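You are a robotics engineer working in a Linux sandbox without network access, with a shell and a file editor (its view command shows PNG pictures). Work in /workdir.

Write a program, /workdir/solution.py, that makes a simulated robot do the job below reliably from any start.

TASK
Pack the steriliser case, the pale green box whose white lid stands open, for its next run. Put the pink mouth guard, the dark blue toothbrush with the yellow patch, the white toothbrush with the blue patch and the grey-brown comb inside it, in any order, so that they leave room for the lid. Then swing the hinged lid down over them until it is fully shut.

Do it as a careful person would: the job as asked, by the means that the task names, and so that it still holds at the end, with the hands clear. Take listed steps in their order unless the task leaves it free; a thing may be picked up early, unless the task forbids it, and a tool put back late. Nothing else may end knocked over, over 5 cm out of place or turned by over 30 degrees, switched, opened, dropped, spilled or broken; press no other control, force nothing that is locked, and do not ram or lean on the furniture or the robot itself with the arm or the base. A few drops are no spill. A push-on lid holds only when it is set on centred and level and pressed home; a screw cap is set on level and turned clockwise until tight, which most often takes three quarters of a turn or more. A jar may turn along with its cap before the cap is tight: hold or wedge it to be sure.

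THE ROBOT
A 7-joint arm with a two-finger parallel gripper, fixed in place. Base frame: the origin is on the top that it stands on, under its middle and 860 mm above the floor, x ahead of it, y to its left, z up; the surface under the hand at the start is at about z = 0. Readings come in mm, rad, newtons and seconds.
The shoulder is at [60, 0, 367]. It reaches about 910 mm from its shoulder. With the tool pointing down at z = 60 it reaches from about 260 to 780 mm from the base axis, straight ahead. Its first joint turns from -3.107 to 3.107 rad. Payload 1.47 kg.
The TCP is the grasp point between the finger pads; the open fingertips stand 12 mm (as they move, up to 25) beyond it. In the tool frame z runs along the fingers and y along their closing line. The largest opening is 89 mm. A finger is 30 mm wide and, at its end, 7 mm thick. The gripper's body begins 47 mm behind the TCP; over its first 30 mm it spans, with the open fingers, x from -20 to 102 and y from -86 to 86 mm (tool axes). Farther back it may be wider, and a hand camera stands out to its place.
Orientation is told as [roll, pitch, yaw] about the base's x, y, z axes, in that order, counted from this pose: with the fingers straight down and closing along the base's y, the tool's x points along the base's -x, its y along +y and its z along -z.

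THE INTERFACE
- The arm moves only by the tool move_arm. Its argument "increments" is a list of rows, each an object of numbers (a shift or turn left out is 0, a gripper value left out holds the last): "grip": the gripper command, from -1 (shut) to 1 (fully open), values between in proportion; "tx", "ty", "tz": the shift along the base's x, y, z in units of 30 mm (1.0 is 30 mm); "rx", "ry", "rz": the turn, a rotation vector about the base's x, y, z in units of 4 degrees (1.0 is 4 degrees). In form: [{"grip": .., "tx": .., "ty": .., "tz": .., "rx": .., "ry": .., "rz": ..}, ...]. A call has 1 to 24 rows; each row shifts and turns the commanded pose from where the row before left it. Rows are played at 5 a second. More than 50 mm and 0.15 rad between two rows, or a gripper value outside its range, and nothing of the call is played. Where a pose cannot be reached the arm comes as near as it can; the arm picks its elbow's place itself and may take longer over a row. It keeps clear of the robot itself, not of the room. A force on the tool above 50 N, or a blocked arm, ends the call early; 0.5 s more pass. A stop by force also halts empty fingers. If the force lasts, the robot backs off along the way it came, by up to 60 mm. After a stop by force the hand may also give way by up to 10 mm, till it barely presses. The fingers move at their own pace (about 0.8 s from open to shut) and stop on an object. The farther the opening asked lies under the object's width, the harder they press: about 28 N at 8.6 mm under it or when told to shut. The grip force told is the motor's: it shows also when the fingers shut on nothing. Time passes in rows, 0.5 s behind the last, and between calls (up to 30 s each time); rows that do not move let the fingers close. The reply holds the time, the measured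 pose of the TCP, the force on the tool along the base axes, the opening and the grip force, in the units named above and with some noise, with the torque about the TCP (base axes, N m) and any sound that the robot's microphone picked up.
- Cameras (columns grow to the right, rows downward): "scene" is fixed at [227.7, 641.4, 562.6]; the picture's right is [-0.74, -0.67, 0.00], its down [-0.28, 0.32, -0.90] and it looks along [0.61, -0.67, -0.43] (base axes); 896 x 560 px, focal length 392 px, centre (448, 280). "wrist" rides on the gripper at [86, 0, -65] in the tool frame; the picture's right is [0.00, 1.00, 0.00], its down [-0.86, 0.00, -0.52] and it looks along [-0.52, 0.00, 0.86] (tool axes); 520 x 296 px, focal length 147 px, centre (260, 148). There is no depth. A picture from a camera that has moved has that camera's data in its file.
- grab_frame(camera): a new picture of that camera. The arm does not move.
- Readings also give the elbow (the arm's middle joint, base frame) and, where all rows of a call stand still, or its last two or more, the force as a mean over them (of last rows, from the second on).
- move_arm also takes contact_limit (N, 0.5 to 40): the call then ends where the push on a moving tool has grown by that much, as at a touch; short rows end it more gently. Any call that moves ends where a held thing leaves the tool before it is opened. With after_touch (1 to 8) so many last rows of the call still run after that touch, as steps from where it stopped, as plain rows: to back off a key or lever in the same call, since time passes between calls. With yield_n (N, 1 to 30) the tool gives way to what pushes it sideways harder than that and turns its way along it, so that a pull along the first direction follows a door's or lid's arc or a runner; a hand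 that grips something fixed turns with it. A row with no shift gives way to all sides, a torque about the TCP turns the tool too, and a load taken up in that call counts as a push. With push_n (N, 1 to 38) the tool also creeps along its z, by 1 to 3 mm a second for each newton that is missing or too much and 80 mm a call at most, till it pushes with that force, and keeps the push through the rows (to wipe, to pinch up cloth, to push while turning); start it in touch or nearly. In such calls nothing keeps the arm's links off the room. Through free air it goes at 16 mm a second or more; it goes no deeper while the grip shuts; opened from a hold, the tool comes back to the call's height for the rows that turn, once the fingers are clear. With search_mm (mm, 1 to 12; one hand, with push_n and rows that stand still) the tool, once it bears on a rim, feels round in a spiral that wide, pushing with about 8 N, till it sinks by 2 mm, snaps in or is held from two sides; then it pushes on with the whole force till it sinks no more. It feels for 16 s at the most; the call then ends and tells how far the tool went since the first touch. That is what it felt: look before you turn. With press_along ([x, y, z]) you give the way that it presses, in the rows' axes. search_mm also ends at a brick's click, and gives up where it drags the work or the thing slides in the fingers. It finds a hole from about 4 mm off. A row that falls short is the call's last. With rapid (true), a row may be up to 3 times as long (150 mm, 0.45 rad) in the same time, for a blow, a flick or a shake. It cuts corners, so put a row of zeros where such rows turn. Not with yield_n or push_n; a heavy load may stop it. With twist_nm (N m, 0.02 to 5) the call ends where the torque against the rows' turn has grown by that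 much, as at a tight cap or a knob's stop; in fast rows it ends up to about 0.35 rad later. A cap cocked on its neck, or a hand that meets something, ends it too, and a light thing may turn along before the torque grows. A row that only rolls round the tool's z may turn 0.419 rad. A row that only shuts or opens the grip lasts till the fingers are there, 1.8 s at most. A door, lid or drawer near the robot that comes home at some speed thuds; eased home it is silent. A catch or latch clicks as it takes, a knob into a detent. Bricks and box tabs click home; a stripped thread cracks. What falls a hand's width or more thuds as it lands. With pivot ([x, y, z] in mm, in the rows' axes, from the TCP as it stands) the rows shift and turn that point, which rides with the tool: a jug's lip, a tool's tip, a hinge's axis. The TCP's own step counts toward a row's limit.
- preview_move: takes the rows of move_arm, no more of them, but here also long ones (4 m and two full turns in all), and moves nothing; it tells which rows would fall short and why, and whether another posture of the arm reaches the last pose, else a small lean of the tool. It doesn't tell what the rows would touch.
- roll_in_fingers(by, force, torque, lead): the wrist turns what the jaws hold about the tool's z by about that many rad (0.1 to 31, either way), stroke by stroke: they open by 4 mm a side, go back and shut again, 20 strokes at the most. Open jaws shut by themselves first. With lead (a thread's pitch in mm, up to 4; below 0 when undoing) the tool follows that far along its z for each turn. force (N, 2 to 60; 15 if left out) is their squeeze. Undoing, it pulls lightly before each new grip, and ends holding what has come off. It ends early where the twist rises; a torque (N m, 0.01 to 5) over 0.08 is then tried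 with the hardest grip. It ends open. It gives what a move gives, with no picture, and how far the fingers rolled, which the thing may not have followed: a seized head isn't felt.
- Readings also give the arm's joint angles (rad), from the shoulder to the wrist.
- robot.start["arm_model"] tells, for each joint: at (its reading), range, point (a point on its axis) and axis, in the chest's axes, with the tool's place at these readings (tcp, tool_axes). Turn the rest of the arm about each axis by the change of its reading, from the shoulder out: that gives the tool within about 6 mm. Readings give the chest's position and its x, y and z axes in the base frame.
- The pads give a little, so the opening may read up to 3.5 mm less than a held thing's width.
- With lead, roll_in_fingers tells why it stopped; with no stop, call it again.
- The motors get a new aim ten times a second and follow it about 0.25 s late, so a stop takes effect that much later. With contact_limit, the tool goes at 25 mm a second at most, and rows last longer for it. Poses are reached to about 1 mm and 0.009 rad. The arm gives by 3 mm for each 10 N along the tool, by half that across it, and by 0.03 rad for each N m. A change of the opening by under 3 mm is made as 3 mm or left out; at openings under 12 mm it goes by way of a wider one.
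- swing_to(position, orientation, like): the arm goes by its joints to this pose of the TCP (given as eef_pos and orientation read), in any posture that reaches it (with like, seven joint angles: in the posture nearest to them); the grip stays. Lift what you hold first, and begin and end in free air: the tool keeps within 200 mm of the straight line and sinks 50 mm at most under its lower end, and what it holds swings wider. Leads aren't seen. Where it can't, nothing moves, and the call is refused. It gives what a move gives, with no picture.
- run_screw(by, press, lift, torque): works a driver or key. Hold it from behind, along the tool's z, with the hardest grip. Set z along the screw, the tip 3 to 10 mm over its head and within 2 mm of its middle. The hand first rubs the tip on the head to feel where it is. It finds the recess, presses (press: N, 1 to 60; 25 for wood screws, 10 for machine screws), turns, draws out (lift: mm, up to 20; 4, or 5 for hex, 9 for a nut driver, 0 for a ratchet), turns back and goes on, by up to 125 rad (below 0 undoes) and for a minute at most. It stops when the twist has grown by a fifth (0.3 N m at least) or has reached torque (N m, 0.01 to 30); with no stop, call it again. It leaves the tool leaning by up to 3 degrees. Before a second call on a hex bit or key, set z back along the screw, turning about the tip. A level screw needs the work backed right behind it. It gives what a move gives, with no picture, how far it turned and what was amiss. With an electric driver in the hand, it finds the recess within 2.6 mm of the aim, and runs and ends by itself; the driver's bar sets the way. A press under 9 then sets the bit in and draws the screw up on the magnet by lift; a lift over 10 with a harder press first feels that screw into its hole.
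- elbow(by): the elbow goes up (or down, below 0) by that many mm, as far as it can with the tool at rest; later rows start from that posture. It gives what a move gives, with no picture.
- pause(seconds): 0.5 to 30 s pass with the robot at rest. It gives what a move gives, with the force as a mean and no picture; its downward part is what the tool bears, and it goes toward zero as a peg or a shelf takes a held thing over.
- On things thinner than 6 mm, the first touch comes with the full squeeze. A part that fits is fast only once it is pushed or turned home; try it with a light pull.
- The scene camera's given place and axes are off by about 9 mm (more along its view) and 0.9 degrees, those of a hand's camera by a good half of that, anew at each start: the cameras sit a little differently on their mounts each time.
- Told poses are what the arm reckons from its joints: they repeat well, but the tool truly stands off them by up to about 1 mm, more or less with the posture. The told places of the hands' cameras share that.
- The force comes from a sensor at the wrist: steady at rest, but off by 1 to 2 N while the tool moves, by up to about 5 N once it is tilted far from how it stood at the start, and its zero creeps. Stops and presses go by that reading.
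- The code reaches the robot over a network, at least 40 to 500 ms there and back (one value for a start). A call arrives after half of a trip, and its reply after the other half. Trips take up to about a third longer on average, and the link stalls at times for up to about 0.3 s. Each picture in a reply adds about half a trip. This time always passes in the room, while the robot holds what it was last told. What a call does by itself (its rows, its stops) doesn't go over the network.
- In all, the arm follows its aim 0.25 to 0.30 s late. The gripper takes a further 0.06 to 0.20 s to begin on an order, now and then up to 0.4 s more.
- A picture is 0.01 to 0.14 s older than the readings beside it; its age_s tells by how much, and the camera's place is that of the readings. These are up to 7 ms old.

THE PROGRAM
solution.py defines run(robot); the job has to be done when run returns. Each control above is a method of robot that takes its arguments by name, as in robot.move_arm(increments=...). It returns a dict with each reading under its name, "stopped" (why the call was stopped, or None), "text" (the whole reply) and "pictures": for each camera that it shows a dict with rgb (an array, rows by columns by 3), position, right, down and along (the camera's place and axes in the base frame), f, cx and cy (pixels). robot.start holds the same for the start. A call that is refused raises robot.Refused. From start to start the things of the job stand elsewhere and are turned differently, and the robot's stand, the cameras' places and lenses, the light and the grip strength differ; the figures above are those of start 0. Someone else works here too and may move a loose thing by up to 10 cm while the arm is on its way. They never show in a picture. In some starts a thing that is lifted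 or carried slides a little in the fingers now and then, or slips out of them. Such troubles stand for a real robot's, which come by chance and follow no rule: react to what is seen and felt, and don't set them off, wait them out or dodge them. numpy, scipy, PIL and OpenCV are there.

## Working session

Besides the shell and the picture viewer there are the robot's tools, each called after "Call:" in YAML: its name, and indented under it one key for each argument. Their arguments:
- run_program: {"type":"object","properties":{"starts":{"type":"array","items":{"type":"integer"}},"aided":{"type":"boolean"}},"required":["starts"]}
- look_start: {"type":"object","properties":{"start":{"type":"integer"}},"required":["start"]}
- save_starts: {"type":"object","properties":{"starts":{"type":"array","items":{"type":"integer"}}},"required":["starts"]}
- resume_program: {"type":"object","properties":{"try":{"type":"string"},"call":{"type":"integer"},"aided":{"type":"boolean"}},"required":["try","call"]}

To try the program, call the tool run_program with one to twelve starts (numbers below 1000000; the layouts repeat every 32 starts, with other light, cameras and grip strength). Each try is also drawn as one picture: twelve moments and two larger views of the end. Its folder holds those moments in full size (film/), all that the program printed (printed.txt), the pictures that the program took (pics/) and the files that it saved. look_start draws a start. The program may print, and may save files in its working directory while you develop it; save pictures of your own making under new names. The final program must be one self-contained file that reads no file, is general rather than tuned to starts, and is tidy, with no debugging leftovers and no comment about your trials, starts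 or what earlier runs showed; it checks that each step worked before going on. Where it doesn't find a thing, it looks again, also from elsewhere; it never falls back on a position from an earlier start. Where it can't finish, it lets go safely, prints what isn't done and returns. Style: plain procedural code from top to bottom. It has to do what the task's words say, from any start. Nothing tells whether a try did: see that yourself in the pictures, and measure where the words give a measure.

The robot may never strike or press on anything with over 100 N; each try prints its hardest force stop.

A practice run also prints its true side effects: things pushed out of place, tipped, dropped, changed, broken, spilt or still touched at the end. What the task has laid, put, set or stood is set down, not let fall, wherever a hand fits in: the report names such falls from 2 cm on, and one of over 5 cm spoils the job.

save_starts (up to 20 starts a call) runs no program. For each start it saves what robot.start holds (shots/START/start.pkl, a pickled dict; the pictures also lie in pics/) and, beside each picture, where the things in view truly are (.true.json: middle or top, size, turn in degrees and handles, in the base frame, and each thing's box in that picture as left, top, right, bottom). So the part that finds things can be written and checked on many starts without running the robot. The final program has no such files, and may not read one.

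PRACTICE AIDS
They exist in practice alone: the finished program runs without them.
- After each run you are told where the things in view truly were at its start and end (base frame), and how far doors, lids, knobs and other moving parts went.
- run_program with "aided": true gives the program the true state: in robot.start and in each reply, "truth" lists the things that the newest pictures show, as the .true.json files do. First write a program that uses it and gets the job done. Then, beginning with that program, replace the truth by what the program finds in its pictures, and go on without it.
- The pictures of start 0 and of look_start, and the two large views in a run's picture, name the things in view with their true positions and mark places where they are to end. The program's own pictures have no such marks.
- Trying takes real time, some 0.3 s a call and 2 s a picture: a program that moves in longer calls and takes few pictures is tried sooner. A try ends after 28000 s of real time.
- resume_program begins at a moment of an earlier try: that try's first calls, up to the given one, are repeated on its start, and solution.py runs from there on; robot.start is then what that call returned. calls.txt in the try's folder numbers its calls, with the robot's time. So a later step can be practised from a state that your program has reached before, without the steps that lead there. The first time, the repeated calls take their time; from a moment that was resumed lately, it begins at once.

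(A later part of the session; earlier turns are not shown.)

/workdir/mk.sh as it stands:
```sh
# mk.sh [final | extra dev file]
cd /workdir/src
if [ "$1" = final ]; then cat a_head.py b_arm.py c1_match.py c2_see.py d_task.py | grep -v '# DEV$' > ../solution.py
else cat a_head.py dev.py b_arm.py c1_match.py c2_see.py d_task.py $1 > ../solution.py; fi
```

```bash
cd /workdir && cat src/d_task.py
```

```text
# ---------------------------------------------------------------- picking a thing up

def grip_options(name):
    """Ways to hold a thing, in its frame: (point, heading of the tool, width held, room to open, cost)."""
    options, spare = [], 16
    if name == "mouth guard":
        # Its outline is half an ellipse. The jaws take the end of a leg and the far side of the arch, or one leg alone.
        half, depth = THINGS[name]["half"][0], 2 * THINGS[name]["half"][1]
        for angle in np.arange(-45, 46, 15) * DEG:
            line = np.array([np.cos(angle), np.sin(angle)]) * (1 if angle >= 0 else -1)
            arch = line * [half ** 2, depth ** 2] / np.linalg.norm(line * [half, depth])
            end = np.array([-half * np.sign(line[0]), 0])
            width = (arch - end) @ line
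            cost = np.interp(abs(angle) / DEG, [0, 30, 45], [3, 0, 14])
            options.append(((arch + end) / 2 - [0, depth / 2], angle + np.pi / 2, width, width + spare, cost))
        for side, skew in itertools.product((-1, 1), (-20, 0, 20)):
            heading = (90 + side * (15 + skew)) * DEG
            options.append((np.array([21. * side, -12.]), heading, 15., 15 + spare + abs(skew) / 4, 8 + abs(skew) / 3))
        return options
    width = 2 * THINGS[name]["half"][1]
    balance, shifts = (0, (0, -20, 20, -40, 40)) if name == "comb" else (12, (0, -20, 15, 30, 45))
    for shift, skew in itertools.product(shifts, np.array([0, -15, 15, -30, 30]) * DEG):
        room = width / np.cos(skew) + 30 * np.tan(abs(skew)) + spare
        options.append((np.array([balance + shift, 0.]), skew, width, room, (shift / 11) ** 2 + 0.6 * abs(skew) / DEG))
    return options


def shove(job, name, tool):
    """How far the thing would push the case aside as the jaws, shutting at this pose, turn it in line with them."""
    def overlap(pose):
        points = local_points(job["case"]["pose"], thing_points(name, pose))
        outside = (np.abs(points[:, :2]) - CASE_HALF).max(axis=1)
        return max(0., outside.max() + WALL if within_walls(job, lying[0]) else -outside.min())

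    lying = job["seen"][name]
    return max(0., overlap(place_pose(tool, squared_up(name, local_pose(tool, lying)))) - overlap(lying))


def grasp_choices(job, name):
    """Poses of the tool that hold the thing with both fingertips below its middle, cheapest first."""
    pose = job["seen"][name]
    inside = within_walls(job, pose[0])
    yaw = np.arctan2(pose[1][1, 0], pose[1][0, 0])
    choices = []
    for point, heading, width, room, cost in grip_options(name):
        hand, under = hand_points(room), place_points(pose, [*point, 0])
        pushed = shove(job, name, (under + PAD, tool_axes(yaw + heading)))
        if pushed > 15:
            continue
        # Round a thing that lies on top of others the fingers reach deeper than its underside.
        depth = np.clip(local_points(job["case"]["pose"], under)[2] - FLOOR_Z if inside else under[2], -4, 10)
        for flip, pitch, roll in itertools.product((0, np.pi), range(-32, 33, 8), (0, -3, 3, -7, 7, -12, 12)):
            axes = tool_axes(yaw + heading + flip, pitch * DEG, roll * DEG)
            if (width + 10) * abs(axes[2, 1]) - max(depth, 0) > 0.46 * THINGS[name]["height"]:
                continue
            lift = 15 * abs(axes[2, 0]) + (width / 2 + 10) * abs(axes[2, 1]) - depth
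            to_low_corner = axes[:, 0] * [1, 1, 0] * np.clip(28 * axes[2, 0], -10, 10)
            grasp = (under + lift * Z + to_low_corner - tip_reach(width) * axes[:, 2], axes)
            total = cost + max(0.3 * pitch, -0.5 * pitch) * max(1., width / 30) + abs(roll) * (width + 10) / 25
            total += pushed + awkwardness(job, grasp) + 12 * times_failed(job, grasp) ** 2 - 6 * is_over(job, grasp, 15)
            choices.append({"pose": grasp, "near": just_above(grasp), "room": room, "hand": hand, "cost": total,
                            "width": width, "depth": depth})
            choices[-1]["dev"] = (point.round().tolist(), round(heading / DEG), round(flip), pitch, roll, "push", round(pushed))  # DEV
    return sorted(choices, key=lambda choice: choice["cost"])


def times_failed(job, pose):
    return sum(apart(failed, pose) < 25 for failed in job["failed"])


def is_over(job, pose, tolerance):
    return min(apart(job["aim"], sink(pose, job["aim"][0][2])) for sink in (backed_off, at_height)) < tolerance


def just_above(pose):
    return backed_off(pose, pose[0][2] + 30)


def best_choice(job, name, choices):
    """The best of the poses at a thing that leaves room for the hand, with a clear way to just above it."""
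    loose, clear = loose_boxes(job, name), []
    for choice in choices:
        points = arm_points(job, choice["pose"], choice["hand"])
        gap = clearance(np.vstack([points, points + choice["near"][0] - choice["pose"][0]]), fixed_boxes(job))
        if gap > 1.5:
            choice["cost"] += 0.3 * max(0., 12 - gap) ** 2 + 3 * max(0., 5 - clearance(points, loose))
            choice["cost"] += 20 * (not in_sight(job, choice["near"], job["seen"][name][0]))
            choice["dev"] += (round(gap),)  # DEV
            clear.append(choice)
        if len(clear) == 200:
            break
    for choice in sorted(clear, key=lambda choice: choice["cost"])[:40]:
        near = choice["near"]
        ways = ([[near]] if is_over(job, near, 35) else []) + ways_over(job, near, (CLEAR_Z, TRAVEL_Z))
        choice["way"] = first_clear(job, ways, choice["hand"])
        if choice["way"]:
            print("  grasp", name, choice["dev"], round(choice["cost"], 1), "twist", round(twist_of(job, choice["pose"]) / DEG))  # DEV
            return choice
    print("  no grasp", name, len(clear))  # DEV
    return None


def approach(job, name, choices_for):
    """Bring the fingers just above the thing, looking from on high and again from there. Gives the pose chosen."""
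    for looks in range(8):
        choice = best_choice(job, name, choices_for(job, name))
        if choice is None:
            return None
        way = choice["way"]
        close = len(way) == 1 or apart(way[-2], job["aim"]) < 20
        job["stage"] = ("near " if close else "hover ") + name  # DEV
        set_grip(job, choice["room"])
        if looks and apart(way[-1], job["aim"]) < 5 + 2 * looks:
            return choice
        if not travel(job, way if close else way[:-1]):
            job["failed"].append(choice["pose"])
        view = look(job)
        hidden = not choice["room"] or not in_sight(job, view["tool"], thing_points(name, job["seen"][name]))
        if note_thing(job, view, name)[0] <= 0 and not hidden:
            job["failed"].append(choice["pose"])
            return None
        if not close:
            note_others(job, view)
    return None


def squared_up(name, pose):
    """A thing's pose in the tool's frame once the jaws have shut: they turn a straight thing in line with them."""
    if name == "mouth guard":
        return pose
    up, side = unit(pose[1][:, 2] * [1, 0, 1]), Y * np.sign(pose[1][1, 1])
    axes = np.column_stack([np.cross(side, up), side, up])
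    return PAD - axes @ (local_points(pose, PAD) * [1, 0, 1]), axes


def reach_down(job, name, pose):
    """Go down to the pose, or till the fingers touch. Gives by how much they stayed above it."""
    z = pose[0][2]
    if name not in job["handled"]:
        move(job, [backed_off(pose, z + 22), backed_off(pose, z + 1)], 3., contact_limit=4.5)
    elif move(job, [backed_off(pose, z + 22)], 3., contact_limit=3.5):
        creep(job, backed_off(pose, z + 1))
    return job["aim"][0][2] - z


def pick_up(job, name, grasp):
    """Go down round the thing, grip it and lift it a little. True if it is then in the hand."""
    job["stage"] = "grasp " + name  # DEV
    pose, z = grasp["pose"], grasp["pose"][0][2]
    allowed = grasp["depth"] + 5 + 6 * bool(times_failed(job, pose)) if name in job["handled"] else 7
    if reach_down(job, name, pose) < allowed:
        job["handled"].add(name)
        job["laid"].discard(name)
        # With the jaws nearly shut, the fingertips go on down to what the thing lies on.
        set_grip(job, grasp["width"] + 6)
        creep(job, backed_off(pose, z - 1.5))
        if abs(set_grip(job, 0.) - grasp["width"]) < (8 if name == "mouth guard" else 4):
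            in_hand = squared_up(name, local_pose(job["aim"], job["seen"][name]))
            job["held"] = {"name": name, "pose": in_hand, "width": job["reply"]["width"], "from": job["aim"],
                           "bumped": False, "blocked": []}
            move(job, [backed_off(pose, z + 40)], 8., contact_limit=10)
            if job["held"]:
                return True
    job["failed"].append(pose)
    set_grip(job, grasp["room"])
    move(job, [backed_off(job["aim"], z + 40)], 15.)
    return False


def hemmed_in(job, name):
    """Whether no grasp of the thing is left but a very tight one, or one that sets a finger on its neighbour."""
    grasp = best_choice(job, name, grasp_choices(job, name))
    if grasp is None or grasp["cost"] > 38:
        return True
    fingers = place_points(grasp["pose"], grasp["hand"]) + (4 + max(0., grasp["depth"])) * Z
    return clearance(fingers, loose_boxes(job, name)) < -1


def way_out(job, name):
    """The level shift that gives the hand most room above and beside the thing; zero if it has room enough."""
    def room(shift):
        return min(70, clearance(column + shift, fixed)) + min(35, clearance(body + shift, loose))

    fixed, loose, body = fixed_boxes(job), loose_boxes(job, name), thing_points(name, job["seen"][name])
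    column = job["seen"][name][0] + np.arange(0, 101, 10)[:, None] * Z
    shifts = [length * turn(Z * angle * DEG)[:, 0] for length in (0, 20, 35) for angle in range(0, 360, 10)]
    return max(shifts, key=lambda shift: room(shift) - 0.6 * np.linalg.norm(shift))


def rake_strokes(job, name):
    """Ways to slide a thing free, as (spot to hook, shift, cost). From beside another it may also go endways."""
    pose, shift = job["seen"][name], way_out(job, name)
    strokes = [(place_points(pose, share * THINGS[name]["half"][0] * X), shift, 8 * abs(share))
               for share in (0, -0.3, 0.3, -0.6, 0.6, -0.9, 0.9)]
    if clearance(thing_points(name, pose), loose_boxes(job, name)) < 10:
        along = unit(pose[1][:, 0] * [1, 1, 0])
        aside = unit(shift - along * (shift @ along))
        strokes += [(pose[0] + 12 * aside, length * along, cost) for length, cost in ((55, 10), (-55, 15))]
    return strokes if shift.any() else []


def rake_choices(job, name):
    """Poses that bring the shut fingertips as far behind the thing as they fit, cheapest first."""
    hand, loose, choices = hand_points(0.), loose_boxes(job, name), []
    for spot, shift, stroke_cost in rake_strokes(job, name):
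        out, side = unit(shift), unit(np.cross(Z, shift))
        body = thing_points(name, job["seen"][name]) - spot
        far_edge = spot + out * (body[np.abs(body @ side) < 15] @ out).min()
        stances = itertools.product((-90, 90, -70, 70, -110, 110), (0, 15, 27, 36), (13, 9, 6, 2, -6))
        for heading, lean, behind in stances:
            axes = turn(side * lean * DEG) @ tool_axes(np.arctan2(out[1], out[0]) + heading * DEG)
            tool = far_edge - behind * out + 0.1 * lean * Z - tip_reach(0.) * axes[:, 2], axes
            hooked = tool[0] - max(0, 11 - behind) * out, axes
            points = place_points(hooked, hand)
            if clearance(points, [(job["case"]["pose"], *BUTTON)]) < 8 or clearance(points, loose) < 0:
                continue
            cost = stroke_cost + 0.15 * lean + 0.2 * abs(abs(heading) - 90) + 2.5 * (13 - behind)
            cost += max(awkwardness(job, tool), awkwardness(job, (tool[0] + shift, axes)))
            cost += 12 * times_failed(job, tool) ** 2 - 6 * is_over(job, tool, 15)
            choices.append({"pose": tool, "near": (tool[0] + 25 * Z, axes), "room": 0., "hand": hand, "cost": cost,
                            "hooked": hooked, "shift": shift})
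            choices[-1]["dev"] = ("rake", shift.round().tolist(), round(stroke_cost, 1), heading, lean, behind)  # DEV
    return sorted(choices, key=lambda choice: choice["cost"])


def rake(job, name, choice):
    """Hook the thing and slide it to where the jaws fit round it. A gap too narrow is widened by nudging the case."""
    job["stage"] = "drag " + name  # DEV
    job["handled"].add(name)
    job["failed"].append(choice["pose"])
    z = choice["hooked"][0][2]
    move(job, [at_height(choice["pose"], z + 16), at_height(choice["hooked"], z + 16)], 2., contact_limit=3.5)
    creep(job, at_height(job["aim"], z))
    move(job, [(job["aim"][0] + choice["shift"], job["aim"][1])], 2.5, push_n=2.5, press_along=[0, 0, -1])
    move(job, [at_height(job["aim"], z + 25)], 15.)
    find_case(job)


def let_go(job, held):
    job["held"] = None
    set_grip(job, held["width"] + 9)


def put_back(job):
    """Set the held thing down where it was taken from, or where a packed thing lay, or else on what is below it."""
    position, axes = job["held"]["from"]
    job["stage"] = "back"  # DEV
    spots = [position, position + 40 * unit((position - job["case"]["pose"][0]) * [1, 1, 0])]
    for spot in 2 * (spots + [job["ground"][name] for name in job["laid"] if name in job["ground"]]):
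        goal = at_height((spot, axes), position[2])
        if not job["held"] or carry(job, just_above(goal)):
            break
    else:
        goal = at_height(job["aim"], position[2])
    if job["held"]:
        move(job, [goal], 2., contact_limit=3)
    if job["held"]:
        let_go(job, job["held"])
    move(job, [just_above(job["aim"])], 15.)


# ---------------------------------------------------------------- laying it in the case

def plan_release(job):
    """The pose, in the case's frame, that lays the held thing flat and near its place with room for the hand."""
    held, name = job["held"], job["held"]["name"]
    boxes = case_boxes({"pose": ORIGIN, "lid": job["case"]["lid"]})
    hand, body = hand_points(held["width"] + 8), thing_points(name, held["pose"])
    up = held["pose"][1][:, 2]
    headings = np.arange(-180, 1, 15) * DEG if name == "mouth guard" else (0., np.pi)
    level = np.arctan2(up[0], -up[2])
    shifts = np.array(list(itertools.product((-12., 0., 12.), np.arange(-30., 31, 3), [0.])))
    best = (np.inf, None)
    for heading, share, roll in itertools.product(headings, (1, 0.6, 0.3), (0, -8, 8, -15, 15)):
        axes = tool_axes(heading, share * level, roll * DEG)
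        points = body @ axes.T
        spot = np.array([*THINGS[name]["slot"], 0.]) - points.mean(axis=0)
        spot[2] = FLOOR_Z - min(points[:, 2].min(), (hand @ axes.T)[:, 2].min())
        spots = spot + shifts
        gap = clearance(spots[:, None] + hand @ axes.T, boxes)
        margin = ([105, 47] - np.abs(spots[:, None] + points)[..., :2]).min(axis=(1, 2))
        drop = spot[2] + points[:, 2].mean() - FLOOR_Z
        pose = in_case(job, (spot, axes))
        cost = np.linalg.norm(shifts, axis=1) + 4 * np.maximum(0, 8 - gap) + 4 * np.maximum(0, 8 - margin)
        cost += drop + 0.2 * abs(roll) + awkwardness(job, pose)
        cost += abs(twist_of(job, pose) - twist_of(job, job["aim"])) * (12 if within_walls(job, job["aim"][0]) else 2)
        for blocked in held["blocked"]:
            cost += 5 * np.maximum(0, 9 - np.linalg.norm((spots - blocked)[:, :2], axis=1))
        if cost.min() < best[0]:
            best = (cost.min(), (spots[cost.argmin()], axes))
            dev = (round(heading / DEG), round(share * level / DEG), roll, spots[cost.argmin()].round().tolist(), round(gap[cost.argmin()]), round(margin[cost.argmin()]), round(drop))  # DEV
    print("  release", name, dev)  # DEV
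    return best[1]


def over_release(job, release):
    """The pose over the case, clear of the rim and away from the lid, from which a thing is lowered."""
    return in_case(job, ([release[0][0], -25., release[0][2] + 85], release[1]))


def carry(job, goal):
    """Take the held thing to a pose, as low as there is room. True if it got there.

    For the next go it steps out from under an overhang if there is no way, and picks a higher way after a touch.
    """
    held = job["held"]
    ends = [(place_points(job["case"]["pose"], [x, -45, 0]), goal[1]) for x in (-225, 225)]
    detour = [min(ends, key=lambda end: apart(end, job["aim"]))]
    heights = [CLEAR_Z, TRAVEL_Z + 10, TRAVEL_Z + 35] + ([] if held["bumped"] else [125.])
    load = np.vstack([hand_points(held["width"]), thing_points(held["name"], held["pose"])])
    way = first_clear(job, ways_over(job, goal, heights, ([], detour)), load)
    print("  way", way and [pose[0].round().tolist() for pose in way])  # DEV
    if way is None:
        step_aside(job, load)
    elif travel(job, way, 25.):
        return True
    else:
        held["bumped"] = True
    return False


def lower(job, release):
    """Lower the held thing till it touches. True if it got down to the floor or onto what is already packed."""
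    job["stage"] = "lower " + job["held"]["name"]  # DEV
    z = release[0][2]
    pile = min(22, sum(THINGS[name]["height"] for name in job["laid"]))
    if move(job, [in_case(job, at_height(release, z + rise)) for rise in (70, pile + 12)], 5., contact_limit=3.5):
        creep(job, in_case(job, at_height(release, z - 9)))
    height = local_points(job["case"]["pose"], job["reply"]["eef_pos"])[2] - z
    print("  height", round(height, 1))  # DEV
    return height < 15 + (pile if job["held"] else 0)


def lay_in(job):
    """Carry the held thing over the case, see how it sits, lower it and let go. True if it was laid.

    After a bump the case is measured anew. If the lid is then in the way, the thing is put back.
    """
    held, measured = job["held"], False
    for _ in range(8):
        if job["held"] and not measured and (held["bumped"] or held["blocked"]):
            measured = bool(find_case(job))
        if not job["held"] or measured and job["case"]["lid"] < LID_CLEAR:
            break
        job["stage"] = "carry " + held["name"]  # DEV
        if not carry(job, over_release(job, plan_release(job))):
            continue
        view = look(job)
        held["pose"] = fit_held(view, held["name"], held["pose"])
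        report(job, held["name"], 0, place_pose(view["tool"], held["pose"]))  # DEV
        if not measured and case_has_moved(job, view):
            measured = bool(find_case(job))
        release = plan_release(job)
        if apart(over_release(job, release), job["aim"]) > 40:
            continue
        laid = lower(job, release)
        if laid:
            let_go(job, held)
            job["laid"].add(held["name"])
        move(job, [in_case(job, at_height(release, release[0][2] + 70)), over_release(job, release)], 15.)
        if laid:
            return True
        held["blocked"].append(release[0])
    if job["held"]:
        put_back(job)
    return False


def is_packed(job, name):
    """Whether the thing, as last seen, is in the case: laid there, or fallen in and below the lid."""
    heights = local_points(job["case"]["pose"], thing_points(name, job["seen"][name]))[:, 2]
    return within_walls(job, job["seen"][name][0]) and (name in job["laid"] or heights.max() < HINGE[2])


def pack(job, name):
    """Bring one thing into the case. After a miss or a slip it is looked for and taken again. True if it is in."""
    raked, job["failed"] = 0, []
    for attempt in range(8):
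        if job["case"]["lid"] < LID_CLEAR:
            raise_lid(job)
        if (attempt or name not in job["seen"]) and (not find(job, name) or is_packed(job, name)):
            break
        if attempt > 1.5 * raked and hemmed_in(job, name):
            raked += 1
            choice = approach(job, name, rake_choices)
            if choice:
                rake(job, name, choice)
                continue
        grasp = approach(job, name, grasp_choices)
        if grasp and pick_up(job, name, grasp) and lay_in(job):
            view = find_case(job)[-1]
            job["stage"] = "laid " + name  # DEV
            note_thing(job, view, name)
            if is_packed(job, name):
                break
        print("  RETRY", name)  # DEV
    return name in job["seen"] and within_walls(job, job["seen"][name][0])


# ---------------------------------------------------------------- moving the lid

def jaws_round_lid(angle, heading):
    """The pose, in the case's frame, in which the lid's free edge leans on the inside of the front finger."""
    lean = max(0., 30 * DEG - angle)
    free_edge = HINGE + turn(-X * angle) @ [0, -LID_REACH, 0]
    return free_edge + turn(X * lean) @ [0, 25., tip_reach(50.) - 14], turn(X * lean) @ tool_axes(heading)


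def lid_arc(job, angles):
    """The heading of the tool that suits the arm best, and its poses for leading the lid through the angles."""
    arcs = {heading: [in_case(job, jaws_round_lid(angle, heading)) for angle in angles] for heading in (0., np.pi)}
    heading = min(arcs, key=lambda heading: sum(awkwardness(job, pose) for pose in arcs[heading]))
    return heading, arcs[heading]


def lead_lid(job, arc):
    """Take the lid's free edge loosely between the jaws and lead it along the arc. False if they didn't get there."""
    set_grip(job, 50.)
    if not go_over(job, at_height(arc[0], TRAVEL_Z)) or not move(job, arc[:1], 4., contact_limit=4):
        move(job, [at_height(job["aim"], TRAVEL_Z)], 15.)
        return False
    move(job, arc, contact_limit=8)
    return True


def raise_lid(job):
    """Lead a lid that has been nudged forward back up, and measure where it then stands."""
    job["stage"] = "raise"  # DEV
    _, arc = lid_arc(job, np.linspace(job["case"]["lid"] - 8 * DEG, LID_STOP - 4 * DEG, 23))
    if lead_lid(job, arc):
        move(job, [at_height(job["aim"], TRAVEL_Z)], 15.)
    find_case(job)


def lid_height(job, heading):
    """Feel with the shut fingers how high the top of the lid lies near its free edge; None if it isn't there."""
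    def feeler(height):
        return in_case(job, ([0, -40., height + tip_reach(0.)], tool_axes(heading)))

    set_grip(job, 0.)
    if not travel(job, [at_height(feeler(95.), job["aim"][0][2]), feeler(95.)]) or not creep(job, feeler(RIM_Z)):
        return None
    if local_points(job["case"]["pose"], job["aim"][0])[2] - tip_reach(0.) > SHUT_Z:
        move(job, [feeler(RIM_Z)], 1., contact_limit=5)
    return local_points(job["case"]["pose"], job["aim"][0])[2] - tip_reach(0.)


def shut_lid(job):
    """Lead the lid down along its arc, slip the finger out from under it and feel its top. True if it is shut."""
    find_case(job)
    job["stage"] = "lid"  # DEV
    first = job["case"]["lid"] - 8 * DEG
    heading, arc = lid_arc(job, np.interp(np.arange(72), [0, 16, 36, 71], [first, 45 * DEG, 7 * DEG, -1 * DEG]))
    if not lead_lid(job, arc):
        return False
    position, axes = local_pose(job["case"]["pose"], job["aim"])
    move(job, [in_case(job, (position + [0, -14, 3], axes))], 3., contact_limit=8)
    move(job, [in_case(job, (position + [0, -25, 42], axes))], 15.)
    height = lid_height(job, heading)
    print("  lid top", height)  # DEV
    move(job, [at_height(job["aim"], TRAVEL_Z)], 25.)
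    return height is not None and height < SHUT_Z


# ---------------------------------------------------------------- the job

def run(robot):
    start = robot.start
    robot = spy(robot)  # DEV
    job = {
        "robot": robot, "reply": start, "aim": measured_pose(start),
        "shoulder": np.add(start["chest position"], start["arm_model"]["point"][1]),
        "mount": local_pose(measured_pose(start), camera_pose(start["pictures"]["wrist"])),
        "camera": (0., np.zeros(3)),  # how well the fingers matched, and how far the camera sits off its mount
        "case": None, "held": None,
        "seen": {}, "margin": {},  # each thing's last known pose, and how clearly it showed
        "ground": {},  # where each thing lay before it was handled
        "handled": set(), "laid": set(),
        "failed": [],  # grasps that came to nothing
    }
    robot.job = job  # DEV
    missing, shut = list(THINGS), False
    try:
        ahead = bearing(job, job["aim"][0])
        any(swing_to(job, lookout(job, share * ahead, 440, pitch)) for share in (1, 0.8) for pitch in (10, 0))
        for view in find_case(job):
            note_others(job, view)
        for name in 3 * list(THINGS):
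            if name in missing and pack(job, name):
                missing.remove(name)
        shut = not missing and any(shut_lid(job) for _ in range(3))
    except (Unfinished, robot.Refused) as reason:
        print("Stopped:", reason)
        if job["held"]:
            put_back(job)
    go_over(job, at_height(job["aim"], TRAVEL_Z))
    set_grip(job, OPEN)
    for name in missing:
        print(f"Not done: the {name} is not in the case.")
    for name in sorted(set(THINGS) - set(missing) - job["laid"]):
        print(f"Not done: the {name} fell into the case instead of being set down.")
    print("The case is packed and its lid is shut." if shut else "Not done: the lid is not shut.")
```

```bash
cd /workdir && cat src/b_arm.py src/c2_see.py; cat src/x_lid.py
```

```text
# ---------------------------------------------------------------- moving the arm

def measured_pose(reply):
    axes = Rotation.from_euler("xyz", reply["orientation"]).as_matrix() @ tool_axes(np.pi)
    return np.array(reply["eef_pos"], float), axes


def path_through(job, goals, step, swing=7.5 * DEG):
    """Poses on straight lines through the goals, turning the way that keeps the last joint in its range."""
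    poses = [job["aim"]]
    for goal in goals:
        start, end = [np.r_[pose[0], lean_of(pose), bearing(job, pose[0]) + twist_of(job, pose)]
                      for pose in (poses[-1], goal)]
        change = end - start
        steps = max(np.linalg.norm(change[:3]) / step, np.linalg.norm(change[3:] * [1.3, 1.3, 0, 1]) / swing)
        states = np.linspace(start, end, int(steps + 1.99))[1:]
        poses += [(state[:3], turn(state[3:6]) @ tool_axes(state[6])) for state in states]
    return poses


def rows_along(poses):
    rows = []
    for before, after in zip(poses, poses[1:]):
        spin = Rotation.from_matrix(after[1] @ before[1].T).as_rotvec()
        values = np.r_[(after[0] - before[0]) / 30, spin / (4 * DEG)]
        rows.append(dict(zip(("tx", "ty", "tz", "rx", "ry", "rz"), map(float, values))))
    return rows


def follow_load(job, reached):
    """Keep track of where a held thing is. False if it has just slipped out."""
    held, stopped = job["held"], job["reply"]["stopped"] or ""
    if not held:
        return True
    gripped = job["reply"]["width"] > 0.55 * held["width"]
    if gripped or stopped:
        job["seen"][held["name"]] = place_pose(reached, held["pose"])
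    if not gripped or "left the tool" in stopped:
        print(f"The {held['name']} slipped out of the fingers.")
        job["held"] = None
    return bool(job["held"])


def move(job, goals, step=40., **limits):
    """Go through the goals, at most step mm a row. True if the arm got there, False if something stopped it."""
    poses = path_through(job, goals, step)
    rows = rows_along(poses)
    for first in range(0, len(rows), 24):
        job["reply"] = job["robot"].move_arm(increments=rows[first:first + 24], **limits)
        aim, reached = poses[min(first + 24, len(rows))], measured_pose(job["reply"])
        trace(job, aim)  # DEV
        if not follow_load(job, reached) or job["reply"]["stopped"] or apart(aim, reached) > 10:
            job["aim"] = reached
            return False
        # Rows add up small errors, so the tally of the aim is drawn toward what the arm reports.
        job["aim"] = (aim[0] + reached[0]) / 2, Rotation.from_matrix([aim[1], reached[1]]).mean().as_matrix()
    return True


def creep(job, goal):
    """Creep toward the goal. True if the tool met something on the way, twice at the same place."""
    touch = None
    for _ in range(8):
        if move(job, [goal], 0.7, contact_limit=0.9):
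            return False
        if "as was asked" not in (job["reply"]["stopped"] or "") or touch and apart(touch, job["aim"]) < 1.5:
            break
        touch = job["aim"]
    return True


def set_grip(job, opening):
    """Drive the jaws to an opening and tell where they came to rest."""
    if abs(job["reply"]["width"] - opening) > 3:
        job["reply"] = job["robot"].move_arm(increments=[{"grip": float(2 * min(opening, OPEN) / OPEN - 1)}] * 2)
        trace(job, job["aim"])  # DEV
    return job["reply"]["width"]


def swing_to(job, pose):
    """Swing to a pose in the plain posture: elbow up and the whole arm in one upright plane."""
    angles = Rotation.from_matrix(pose[1] @ tool_axes(np.pi).T).as_euler("xyz")
    like = [float(bearing(job, pose[0])), -0.2, 0., 2.1, 0., 1.3, float(-twist_of(job, pose))]
    try:
        job["reply"] = job["robot"].swing_to(position=pose[0].tolist(), orientation=angles.tolist(), like=like)
    except job["robot"].Refused:
        print("   swing refused", __import__("sys").exc_info()[1])  # DEV
        return False
    trace(job, pose)  # DEV
    job["aim"] = measured_pose(job["reply"])
    return not job["reply"]["stopped"]


def can_follow(job, goals):
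    """Ask the robot whether its joints and its own body allow this way."""
    try:
        reply = job["robot"].preview_move(increments=rows_along(path_through(job, goals, 130., 30 * DEG)))
    except job["robot"].Refused:
        print("   preview refused", __import__("sys").exc_info()[1])  # DEV
        return False
    if "would fall short" in reply: print("   preview:", reply["text"][:150])  # DEV
    return "would fall short" not in reply


def ways_over(job, goal, heights, detours=([],)):
    """Ways that rise to one of the heights, cross, and come down on the goal, upright or along the fingers."""
    ways = []
    for z, detour in itertools.product(np.unique(np.maximum(heights, goal[0][2])), detours):
        for rise, sink in itertools.product((backed_off, at_height), repeat=2):
            if (rise is backed_off or job["aim"][1][2, 2] > -0.998) and (sink is backed_off or goal[1][2, 2] > -0.998):
                ways.append([rise(job["aim"], max(z, job["aim"][0][2])), *[at_height(pose, z) for pose in detour],
                             sink(goal, z), sink(goal, np.clip(CLEAR_Z, goal[0][2], z)), goal])
    return ways


def gaps_at(job, poses, load):
    return clearance(np.array([arm_points(job, pose, load) for pose in poses]), fixed_boxes(job))


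def first_clear(job, ways, load):
    """The first of the ways to one goal that keeps hand and load off the case and that the arm can follow.

    Near its ends a way may be about as tight as they are. Between them it has to be free, however tight they are.
    """
    ends, tight = [job["aim"], ways[0][-1]], []
    wanted = min(15., gaps_at(job, ends, load).min() - 1)
    for way in ways:
        poses = path_through(job, way, 18.)
        gaps = gaps_at(job, poses, load)
        between = gaps[[all(apart(pose, end) > 30 for end in ends) for pose in poses]].min(initial=15.)
        if gaps.min() > wanted and between > 6:
            if can_follow(job, way):
                return way
        elif gaps.min() > min(3., wanted - 3) and between > 1:
            tight.append((gaps.min() + between, way))
    return next((way for _, way in sorted(tight, key=score_of, reverse=True) if can_follow(job, way)), None)


def step_aside(job, load):
    """Step out from under whatever hangs over the hand, if anything does."""
    def room(shift):
        poses = [(position + shift + rise * Z, axes) for rise in range(0, 161, 10)]
        gaps = np.minimum(gaps_at(job, [(position + shift / 2, axes)] + poses, load), 15.)
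        return gaps.mean() + gaps[:2].min() - 0.02 * np.linalg.norm(shift)

    position, axes = job["aim"]
    shift = max([np.zeros(3)] + [25 * turn(Z * angle * DEG)[:, 0] for angle in range(0, 360, 20)], key=room)
    if shift.any():
        move(job, [(position + shift, axes)], 5., contact_limit=2)


def travel(job, way, step=35.):
    """Follow a way, slowly and by feel where the hand is low among things. After a touch it draws back."""
    poses = path_through(job, way, step)
    legs = zip(poses, poses[1:])
    for low, stretch in itertools.groupby(legs, lambda leg: leg[1][0][2] < min(CLEAR_Z - 3, leg[0][0][2] + 5)):
        goals = [end for _, end in stretch]
        if not (move(job, goals, 15., contact_limit=4.5) if low else move(job, goals, step)):
            passed = int(np.argmin([apart(job["aim"], pose) for pose in poses]))
            move(job, [poses[max(passed - 1, 0)]], 10.)
            return False
    return True


def go_over(job, goal):
    """Take the hand over everything to a high pose. True if it got there."""
    hand = hand_points(job["reply"]["width"])
    way = first_clear(job, ways_over(job, goal, (CLEAR_Z, TRAVEL_Z)), hand)
    if way is None:
        step_aside(job, hand)
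    return bool(way) and travel(job, way)


# ---------------------------------------------------------------- looking for things

def look(job):
    """A new view from the hand's camera. The first ones with open jaws also tell where the camera truly sits."""
    picture = job["robot"].grab_frame(camera="wrist")["pictures"]["wrist"]
    if job["camera"][0] < 0.72 and job["reply"]["width"] > OPEN - 2:
        job["camera"] = max(job["camera"], camera_correction(job["robot"].start, picture), key=score_of)
        print("  camera", np.round(job["camera"][0], 2), job["camera"][1].round(1))  # DEV
    tool = place_pose(camera_pose(picture), local_pose(job["mount"], ORIGIN))
    return dict(without_hand(make_view(picture, job["camera"][1]), tool, job["reply"]["width"]), tool=tool)


def sight(job, view, name):
    """The likeliest (margin, pose) of a thing in the view; with a margin above 0 it counts as seen.

    A thing is most likely near where it last was. It lies flat on the counter until it has been handled.
    After that it may lie aslant, in the case or on top of something.
    """
    known, handled = job["seen"].get(name), name in job["handled"]
    shown = hiding(view, fixed_boxes(job))
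    counter = hiding(shown, [(job["case"]["pose"], (*-CASE_HALF, 0), (*CASE_HALF, RIM_Z))])
    floor = place_points(job["case"]["pose"], FLOOR_Z * Z)[2]
    grounds = [(0., counter), (floor, dict(view, free=shown["free"] - counter["free"])), (RIM_Z, view)]
    sights = []
    for ground, part in grounds if handled else grounds[:1]:
        states = list(likely_states(part, name, ground))
        for aside, flip in itertools.product((-20, 0, 20), (0, np.pi)) if known else []:
            guess = place_pose(known, (aside * Y, turn(Z * flip)))
            states.append(state_of(at_height(guess, ground)) * [1, 1, 1, 1, 0, 0])
        for score, state in fit_thing(part, name, states, ground, handled):
            inside = within_walls(job, state[:3])
            strayed = np.linalg.norm(state[:2] - known[0][:2]) if known else np.inf
            score -= 0.06 * (ground != floor * inside) + (np.linalg.norm((state[:3] - job["shoulder"])[:2]) > REACH)
            if handled:
                score += np.interp(strayed, [40, 200, 400], [0.11, 0, -0.2])
                score += 0.08 * (inside and within_walls(job, known[0]))
            else:
                score += np.interp(strayed, [10, 25], [0.06, 0])
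            sights.append((score - THINGS[name]["sure"], poses_of(state)))
    return max(sights, key=score_of)


def note_thing(job, view, name):
    """Note where the view shows the thing, if it does. Gives the likeliest (margin, pose) either way."""
    margin, pose = sight(job, view, name)
    report(job, name, margin, pose)  # DEV
    if margin > 0:
        job["seen"][name], job["margin"][name] = pose, margin
    return margin, pose


def note_others(job, view):
    """Note the things still untouched that the view shows about as clearly as any view before."""
    for name in set(THINGS) - job["handled"]:
        margin, pose = sight(job, view, name)
        if margin > max(0., job["margin"].get(name, 0.) - 0.05):
            if name not in job["seen"] or apart(pose, job["seen"][name]) > 25: report(job, name, margin, pose)  # DEV
            job["seen"][name], job["margin"][name], job["ground"][name] = pose, margin, pose[0]


def lookout(job, angle, radius, pitch):
    return job["shoulder"] * [1, 1, 0] + turn(Z * angle) @ [radius, 0, TRAVEL_Z], tool_axes(angle, pitch * DEG)


def lookouts(job):
    """High poses, well short of the walls, from which the whole counter shows: an outer ring, then an inner one."""
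    here = bearing(job, job["aim"][0]) / DEG
    rings = [(440, 32, (-66, -22, 22, 66)), (280, 5, (-88, -44, 0, 44, 88))]
    return [lookout(job, angle * DEG, radius, pitch)
            for radius, pitch, angles in rings for angle in sorted(angles, key=lambda angle: abs(angle - here))]


def close_looks(job, point):
    """Poses that look down on a point from different sides, the best first."""
    def cost(pose):
        cramped = clearance(arm_points(job, pose, hand_points(OPEN)), fixed_boxes(job)) < 20
        hidden = not in_sight(job, pose, spot)
        return awkwardness(job, pose) + 300 * cramped + 60 * hidden + np.linalg.norm(pose[0] - spot) / 5

    spot = np.array([*point[:2], FLOOR_Z])
    sides = [[backed_off((spot, tool_axes(bearing(job, spot) + twist * DEG, pitch * DEG)), z)
              for pitch in (0, -15, 15, -30) for z in (CLEAR_Z, TRAVEL_Z)] for twist in (0, -60, 60, -120, 120)]
    return sorted((min(side, key=cost) for side in sides), key=cost)


def on_known_ground(job, point):
    """Whether a point is near where loose things have been seen to lie, so that the hand can safely go over it."""
    return any(np.linalg.norm(point - spot) < 330 for spot in job["ground"].values())


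def find(job, name):
    """Look from above where the thing last was, then from the lookouts, and closely at whatever resembles it."""
    job["stage"] = "lost " + name  # DEV
    hunches = [job["seen"][name][0]] if name in job["seen"] else []
    queue = [pose for spot in hunches for pose in close_looks(job, spot)[:3]] + lookouts(job)
    queue += [close_looks(job, spot)[0] for spot in job["ground"].values()]
    while queue:
        if not go_over(job, queue.pop(0)):
            continue
        set_grip(job, OPEN)
        view = look(job)
        note_others(job, view)
        margin, (spot, _) = note_thing(job, view, name)
        if margin > 0:
            return True
        fresh = len(hunches) < 6 and all(np.linalg.norm((spot - hunch)[:2]) > 60 for hunch in hunches)
        if margin > -0.09 and fresh and on_known_ground(job, spot):
            hunches.append(spot)
            queue.insert(0, close_looks(job, spot)[0])
    return False


def measure_case(job):
    """Measure the open case from above, or from more in front. Gives that view, or None if the case doesn't show."""
    job["stage"] = "case"  # DEV
    for spot in ((0, -10), (40, -60), (-40, -10), (0, -120)):
        above = [in_case(job, ([*spot, TRAVEL_Z], tool_axes(heading))) for heading in (0, np.pi)]
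        if go_over(job, min(above, key=lambda pose: awkwardness(job, pose) + apart(pose, job["aim"]) / 30)):
            if not job["held"]:
                set_grip(job, OPEN)
            view = look(job)
            score, case = search_case(view, [job["case"]])
            report_case(job, score, case)  # DEV
            if score > 0.48:
                shift, job["case"] = np.linalg.norm(case["pose"][0] - job["case"]["pose"][0]), case
                if shift < 40:
                    return view
    return None


def find_case(job):
    """Look round for the case and measure it. Gives the views that were taken, the one from above last."""
    view = job["case"] and measure_case(job)
    views, queue = [], [at_height(job["aim"], TRAVEL_Z)] + lookouts(job)
    while not view:
        if not queue:
            raise Unfinished("the open case doesn't show from anywhere")
        job["stage"] = "survey"  # DEV
        if go_over(job, queue.pop(0)):
            views.append(look(job))
            score, case = search_case(views[-1], [])
            report_case(job, score, case)  # DEV
            if score > 0.42:
                job["case"] = case
                view = measure_case(job)
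    return views + [view]


def case_has_moved(job, view):
    score, case = fit_case(view, [job["case"]["state"]] * 3, np.diag([7., 7., 0., 3 * DEG, 0., 0., 0.]))
    print("  case check", round(score, 2), round(apart(case["pose"], job["case"]["pose"]), 1))  # DEV
    return score < 0.22 or apart(case["pose"], job["case"]["pose"]) > 10




_pack, _done = pack, []
def pack(job, name):
    k = int(abs(job["robot"].start["eef_pos"][0]) * 10)
    if not _done and name == ("mouth guard", "blue toothbrush", "mouth guard", "comb")[k % 4]:
        _done.append(name)
        goal = (80, 70, 88)[k % 3]
        job["stage"] = "nudge"
        lead_lid(job, lid_arc(job, np.linspace(job["case"]["lid"] - 8 * DEG, np.arccos(np.cos(goal * DEG) + 43 / 143), 16))[1])
        move(job, [at_height(job["aim"], TRAVEL_Z)], 15.)
        print("  DROP nudged lid to", goal, "before", name)
    return _pack(job, name)
```

```bash
cd /workdir && cat src/a_head.py
```

```text
"""Pack the steriliser case with the comb, two toothbrushes and the mouth guard, then shut its lid.

Lengths are in mm and angles in rad. A pose is (position, 3x3 axes), in the base frame unless told otherwise.
"""
import itertools

import cv2
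import numpy as np
from scipy.spatial.transform import Rotation

DEG = np.pi / 180
X, Y, Z = np.eye(3)
ORIGIN = (np.zeros(3), np.eye(3))

# The case, in its own frame: origin under its middle, x along it, y toward the hinge.
CASE_HALF = np.array([115., 65.])
RIM_Z, FLOOR_Z, WALL = 70., 18., 6.
TUBE_Y, TUBE_Z = 51., 53.  # a violet lamp tube runs along each long wall
HINGE = np.array([0., 67., 73.])
LID_REACH, LID_THICK, LID_STOP = 143., 7., 105 * DEG
BUTTON = (33, -73, 24), (57, -65, 46)  # corners of the start button, which must not be pressed
SHUT_Z = 86.  # the top of the shut lid lies below this
LID_CLEAR = 94 * DEG  # opened less far than this, the lid is in the hand's way

# The things in packing order: half sizes along their own x and y, height, place in the case,
# and how well a picture has to match for the thing to count as seen.
THINGS = {
    "comb": {"half": (65, 15), "height": 6, "slot": (0, -10), "sure": 0.72},
    "blue toothbrush": {"half": (83, 6), "height": 12, "slot": (0, 19), "sure": 0.56},
    "white toothbrush": {"half": (86, 6), "height": 12, "slot": (0, -12), "sure": 0.62},
    "mouth guard": {"half": (30, 21), "height": 12, "slot": (25, 0), "sure": 0.57},
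}

OPEN = 89.
REACH = 800.     # no grasp is possible farther than this from the arm's first axis
PAD = 20 * Z     # where the fingers hold a thing, in the tool's frame
CLEAR_Z = 190.   # from here up the fingers pass over whatever stands about
TRAVEL_Z = 265.  # and from here up over the open lid


class Unfinished(Exception):
    """The job can't be taken any further."""


# ---------------------------------------------------------------- geometry

def turn(vector):
    return cv2.Rodrigues(np.asarray(vector, float))[0]


def unit(vector):
    return vector / np.maximum(np.linalg.norm(vector, axis=-1, keepdims=True), 1e-9)


def score_of(found):
    return found[0]


def place_points(pose, points):
    return pose[0] + np.asarray(points, float) @ pose[1].T


def local_points(pose, points):
    return (np.asarray(points, float) - pose[0]) @ pose[1]


def place_pose(frame, pose):
    return place_points(frame, pose[0]), frame[1] @ pose[1]


def local_pose(frame, pose):
    return local_points(frame, pose[0]), frame[1].T @ pose[1]


def apart(first, second):
    """How far two poses differ, a turn counting as the arc that it makes at about 70 mm."""
    return np.linalg.norm(first[0] - second[0]) + 50 * np.linalg.norm(first[1] - second[1])


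def tool_axes(heading, pitch=0., roll=0.):
    """Fingers down with the camera toward heading; pitch raises the camera, roll raises one finger."""
    return turn(Z * heading) @ np.diag([1., -1., -1.]) @ turn(Y * pitch) @ turn(X * roll)


def at_height(pose, z):
    return np.array([pose[0][0], pose[0][1], z]), pose[1]


def backed_off(pose, z):
    """The pose drawn back along the fingers to the height z."""
    return pose[0] + pose[1][:, 2] * (z - pose[0][2]) / pose[1][2, 2], pose[1]


def lid_pose(case):
    """The lid's frame: origin on the hinge, its underside in the plane z = 0, its free edge toward -y."""
    return place_pose(case["pose"], (HINGE, turn(-X * case["lid"])))


def in_case(job, pose):
    return place_pose(job["case"]["pose"], pose)


def within_walls(job, points):
    return bool(np.all(np.abs(local_points(job["case"]["pose"], points)[..., :2]) < CASE_HALF))


def bearing(job, point):
    """The direction of a point from the arm's first axis."""
    return np.arctan2(point[1] - job["shoulder"][1], point[0] - job["shoulder"][0])


def lean_of(pose):
    """The rotation vector that tips the fingers from straight down into this pose."""
    x, y, z = pose[1][:, 2]
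    return unit(np.array([y, -x, 0.])) * np.arctan2(np.hypot(x, y), -z)


def twist_of(job, pose):
    """How far the camera is turned from facing away from the robot; the last joint ends near half a turn."""
    level = pose[1][:, 0] @ turn(lean_of(pose)) @ turn(Z * bearing(job, pose[0]))
    return np.arctan2(level[1], level[0])


# ---------------------------------------------------------------- room for the hand

def tip_reach(opening):
    """How far the fingertips stand beyond the TCP."""
    return np.interp(opening, [0, 20, 40, 60, 75, 89], [24.6, 25.2, 24.3, 21.2, 17.4, 12.3])


def box_points(low, high, spacing):
    spans = [np.linspace(a, b, int(np.ceil((b - a) / spacing)) + 1) for a, b in zip(low, high)]
    points = np.array(list(itertools.product(*spans)))
    return points[((points == low) | (points == high)).any(axis=1)]


def finger_points(opening):
    """Points along the outline of one finger and its linkage, in the tool's frame."""
    tip, gap = tip_reach(opening), opening / 2
    knuckle = np.interp(opening, [0, 20, 40, 89], [57, 65, 72, 86])
    finger = np.array([(0, -12), (0, 0), (7, 0), (7, -15), (14, -15), (14, -38), (18, -41)]) + (gap, tip)
    corners = np.vstack([finger, [(knuckle - 5, -46), (knuckle, -50), (knuckle, -66)]])
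    sides = zip(corners, corners[1:])
    outline = np.vstack([np.linspace(a, b, int(np.linalg.norm(b - a) / 4) + 2)[1:] for a, b in sides])
    return np.vstack([np.insert(outline, 0, x, axis=1) for x in (-15, 0, 15)])


def hand_points(opening):
    """Points on the fingers, the gripper's body and its camera, in the tool's frame."""
    body = [((-20, -55, -80), (20, 55, -47)), ((-36, -52, -150), (36, 52, -80)),
            ((-58, -20, -130), (-36, 20, -85)), ((68, -15, -105), (102, 15, -57)),
            ((-40, -40, -250), (40, 40, -150))]
    finger = finger_points(opening)
    return np.vstack([finger, finger * [1, -1, 1]] + [box_points(low, high, 25.) for low, high in body])


def wrist_of(job, pose):
    """Where the forearm ends: behind the hand and set off toward the robot."""
    along = pose[1][:, 2]
    outward = unit((pose[0] - job["shoulder"]) * [1, 1, 0])
    return pose[0] - 247 * along - 76 * unit(outward - along * (outward @ along))


def arm_points(job, pose, load):
    """The points that ride with the tool, and points under the wrist and forearm, in the base frame."""
    wrist = wrist_of(job, pose)
    forearm = wrist + np.arange(0, 151, 30)[:, None] * unit(job["shoulder"] + 200 * Z - wrist)
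    around = 45 * unit(np.array([(x, y, -z) for x in (-1, 0, 1) for y in (-1, 0, 1) for z in (0.2, 1)]))
    return np.vstack([place_points(pose, load), *(forearm[:, None] + around)])


def awkwardness(job, pose):
    """A cost that grows as the arm nears full stretch, folds up tight or runs out of wrist turn."""
    wrist = wrist_of(job, pose) - job["shoulder"]
    outward = unit((pose[0] - job["shoulder"]) * [1, 1, 0])
    twist = abs(twist_of(job, pose))
    return (max(0., np.linalg.norm(wrist) - 618) + 0.6 * max(0., 165 - wrist @ outward)
            + 0.5 * max(0., twist / DEG - 135) + twist)


def case_boxes(case):
    """The case's walls, lamp tubes, start button and lid, each as (pose, low corner, high corner)."""
    x, y = CASE_HALF
    parts = [((-x, -y, 0), (x, WALL - y, RIM_Z)), ((-x, y - WALL, 0), (x, y, RIM_Z)),
             ((-x, -y, 0), (WALL - x, y, RIM_Z)), ((x - WALL, -y, 0), (x, y, RIM_Z)),
             ((-90, -y, 48), (90, -49, 56)), ((-90, 49, 48), (90, y, 56)), BUTTON]
    lid = (lid_pose(case), (-x, -LID_REACH, 0), (x, 0, LID_THICK))
    return [(case["pose"], low, high) for low, high in parts] + [lid]


def fixed_boxes(job):
    """The plate that the arm is bolted to and, once it is found, the case."""
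    plate = (ORIGIN, (-165, -140, 78), (138, 225, 100))
    return [plate] + (case_boxes(job["case"]) if job["case"] else [])


def thing_box(name, pose):
    x, y = THINGS[name]["half"]
    return pose, (-x, -y, 0), (x, y, THINGS[name]["height"])


def loose_boxes(job, name):
    """The other things of the job, where they were last seen."""
    return [thing_box(other, pose) for other, pose in job["seen"].items() if other != name]


def thing_points(name, pose):
    return place_points(pose, box_points(*thing_box(name, pose)[1:], 15.))


def clearance(points, boxes):
    """The least distance from the points to the boxes, below 0 where a point is inside one."""
    least = np.inf
    for pose, low, high in boxes:
        local = local_points(pose, points)
        outside = np.maximum(np.array(low) - local, local - np.array(high))
        distance = np.linalg.norm(np.maximum(outside, 0), axis=-1) + np.minimum(outside.max(axis=-1), 0)
        least = np.minimum(least, distance.min(axis=-1))
    return least


def in_sight(job, tool, points):
    """Whether the hand's camera has a free line to all the points when the tool stands at that pose."""
    camera = place_points(tool, job["mount"][0])
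    return clearance(np.vstack(np.linspace(points, camera, 40)[2:]), fixed_boxes(job)) > 2
```

```bash
cd /workdir && ls runs | tail -5 && sh mk.sh x_lid.py && python3 -m py_compile solution.py
```

```text
031_start20
031_start21
031_start27
031_start3
031_start30
```

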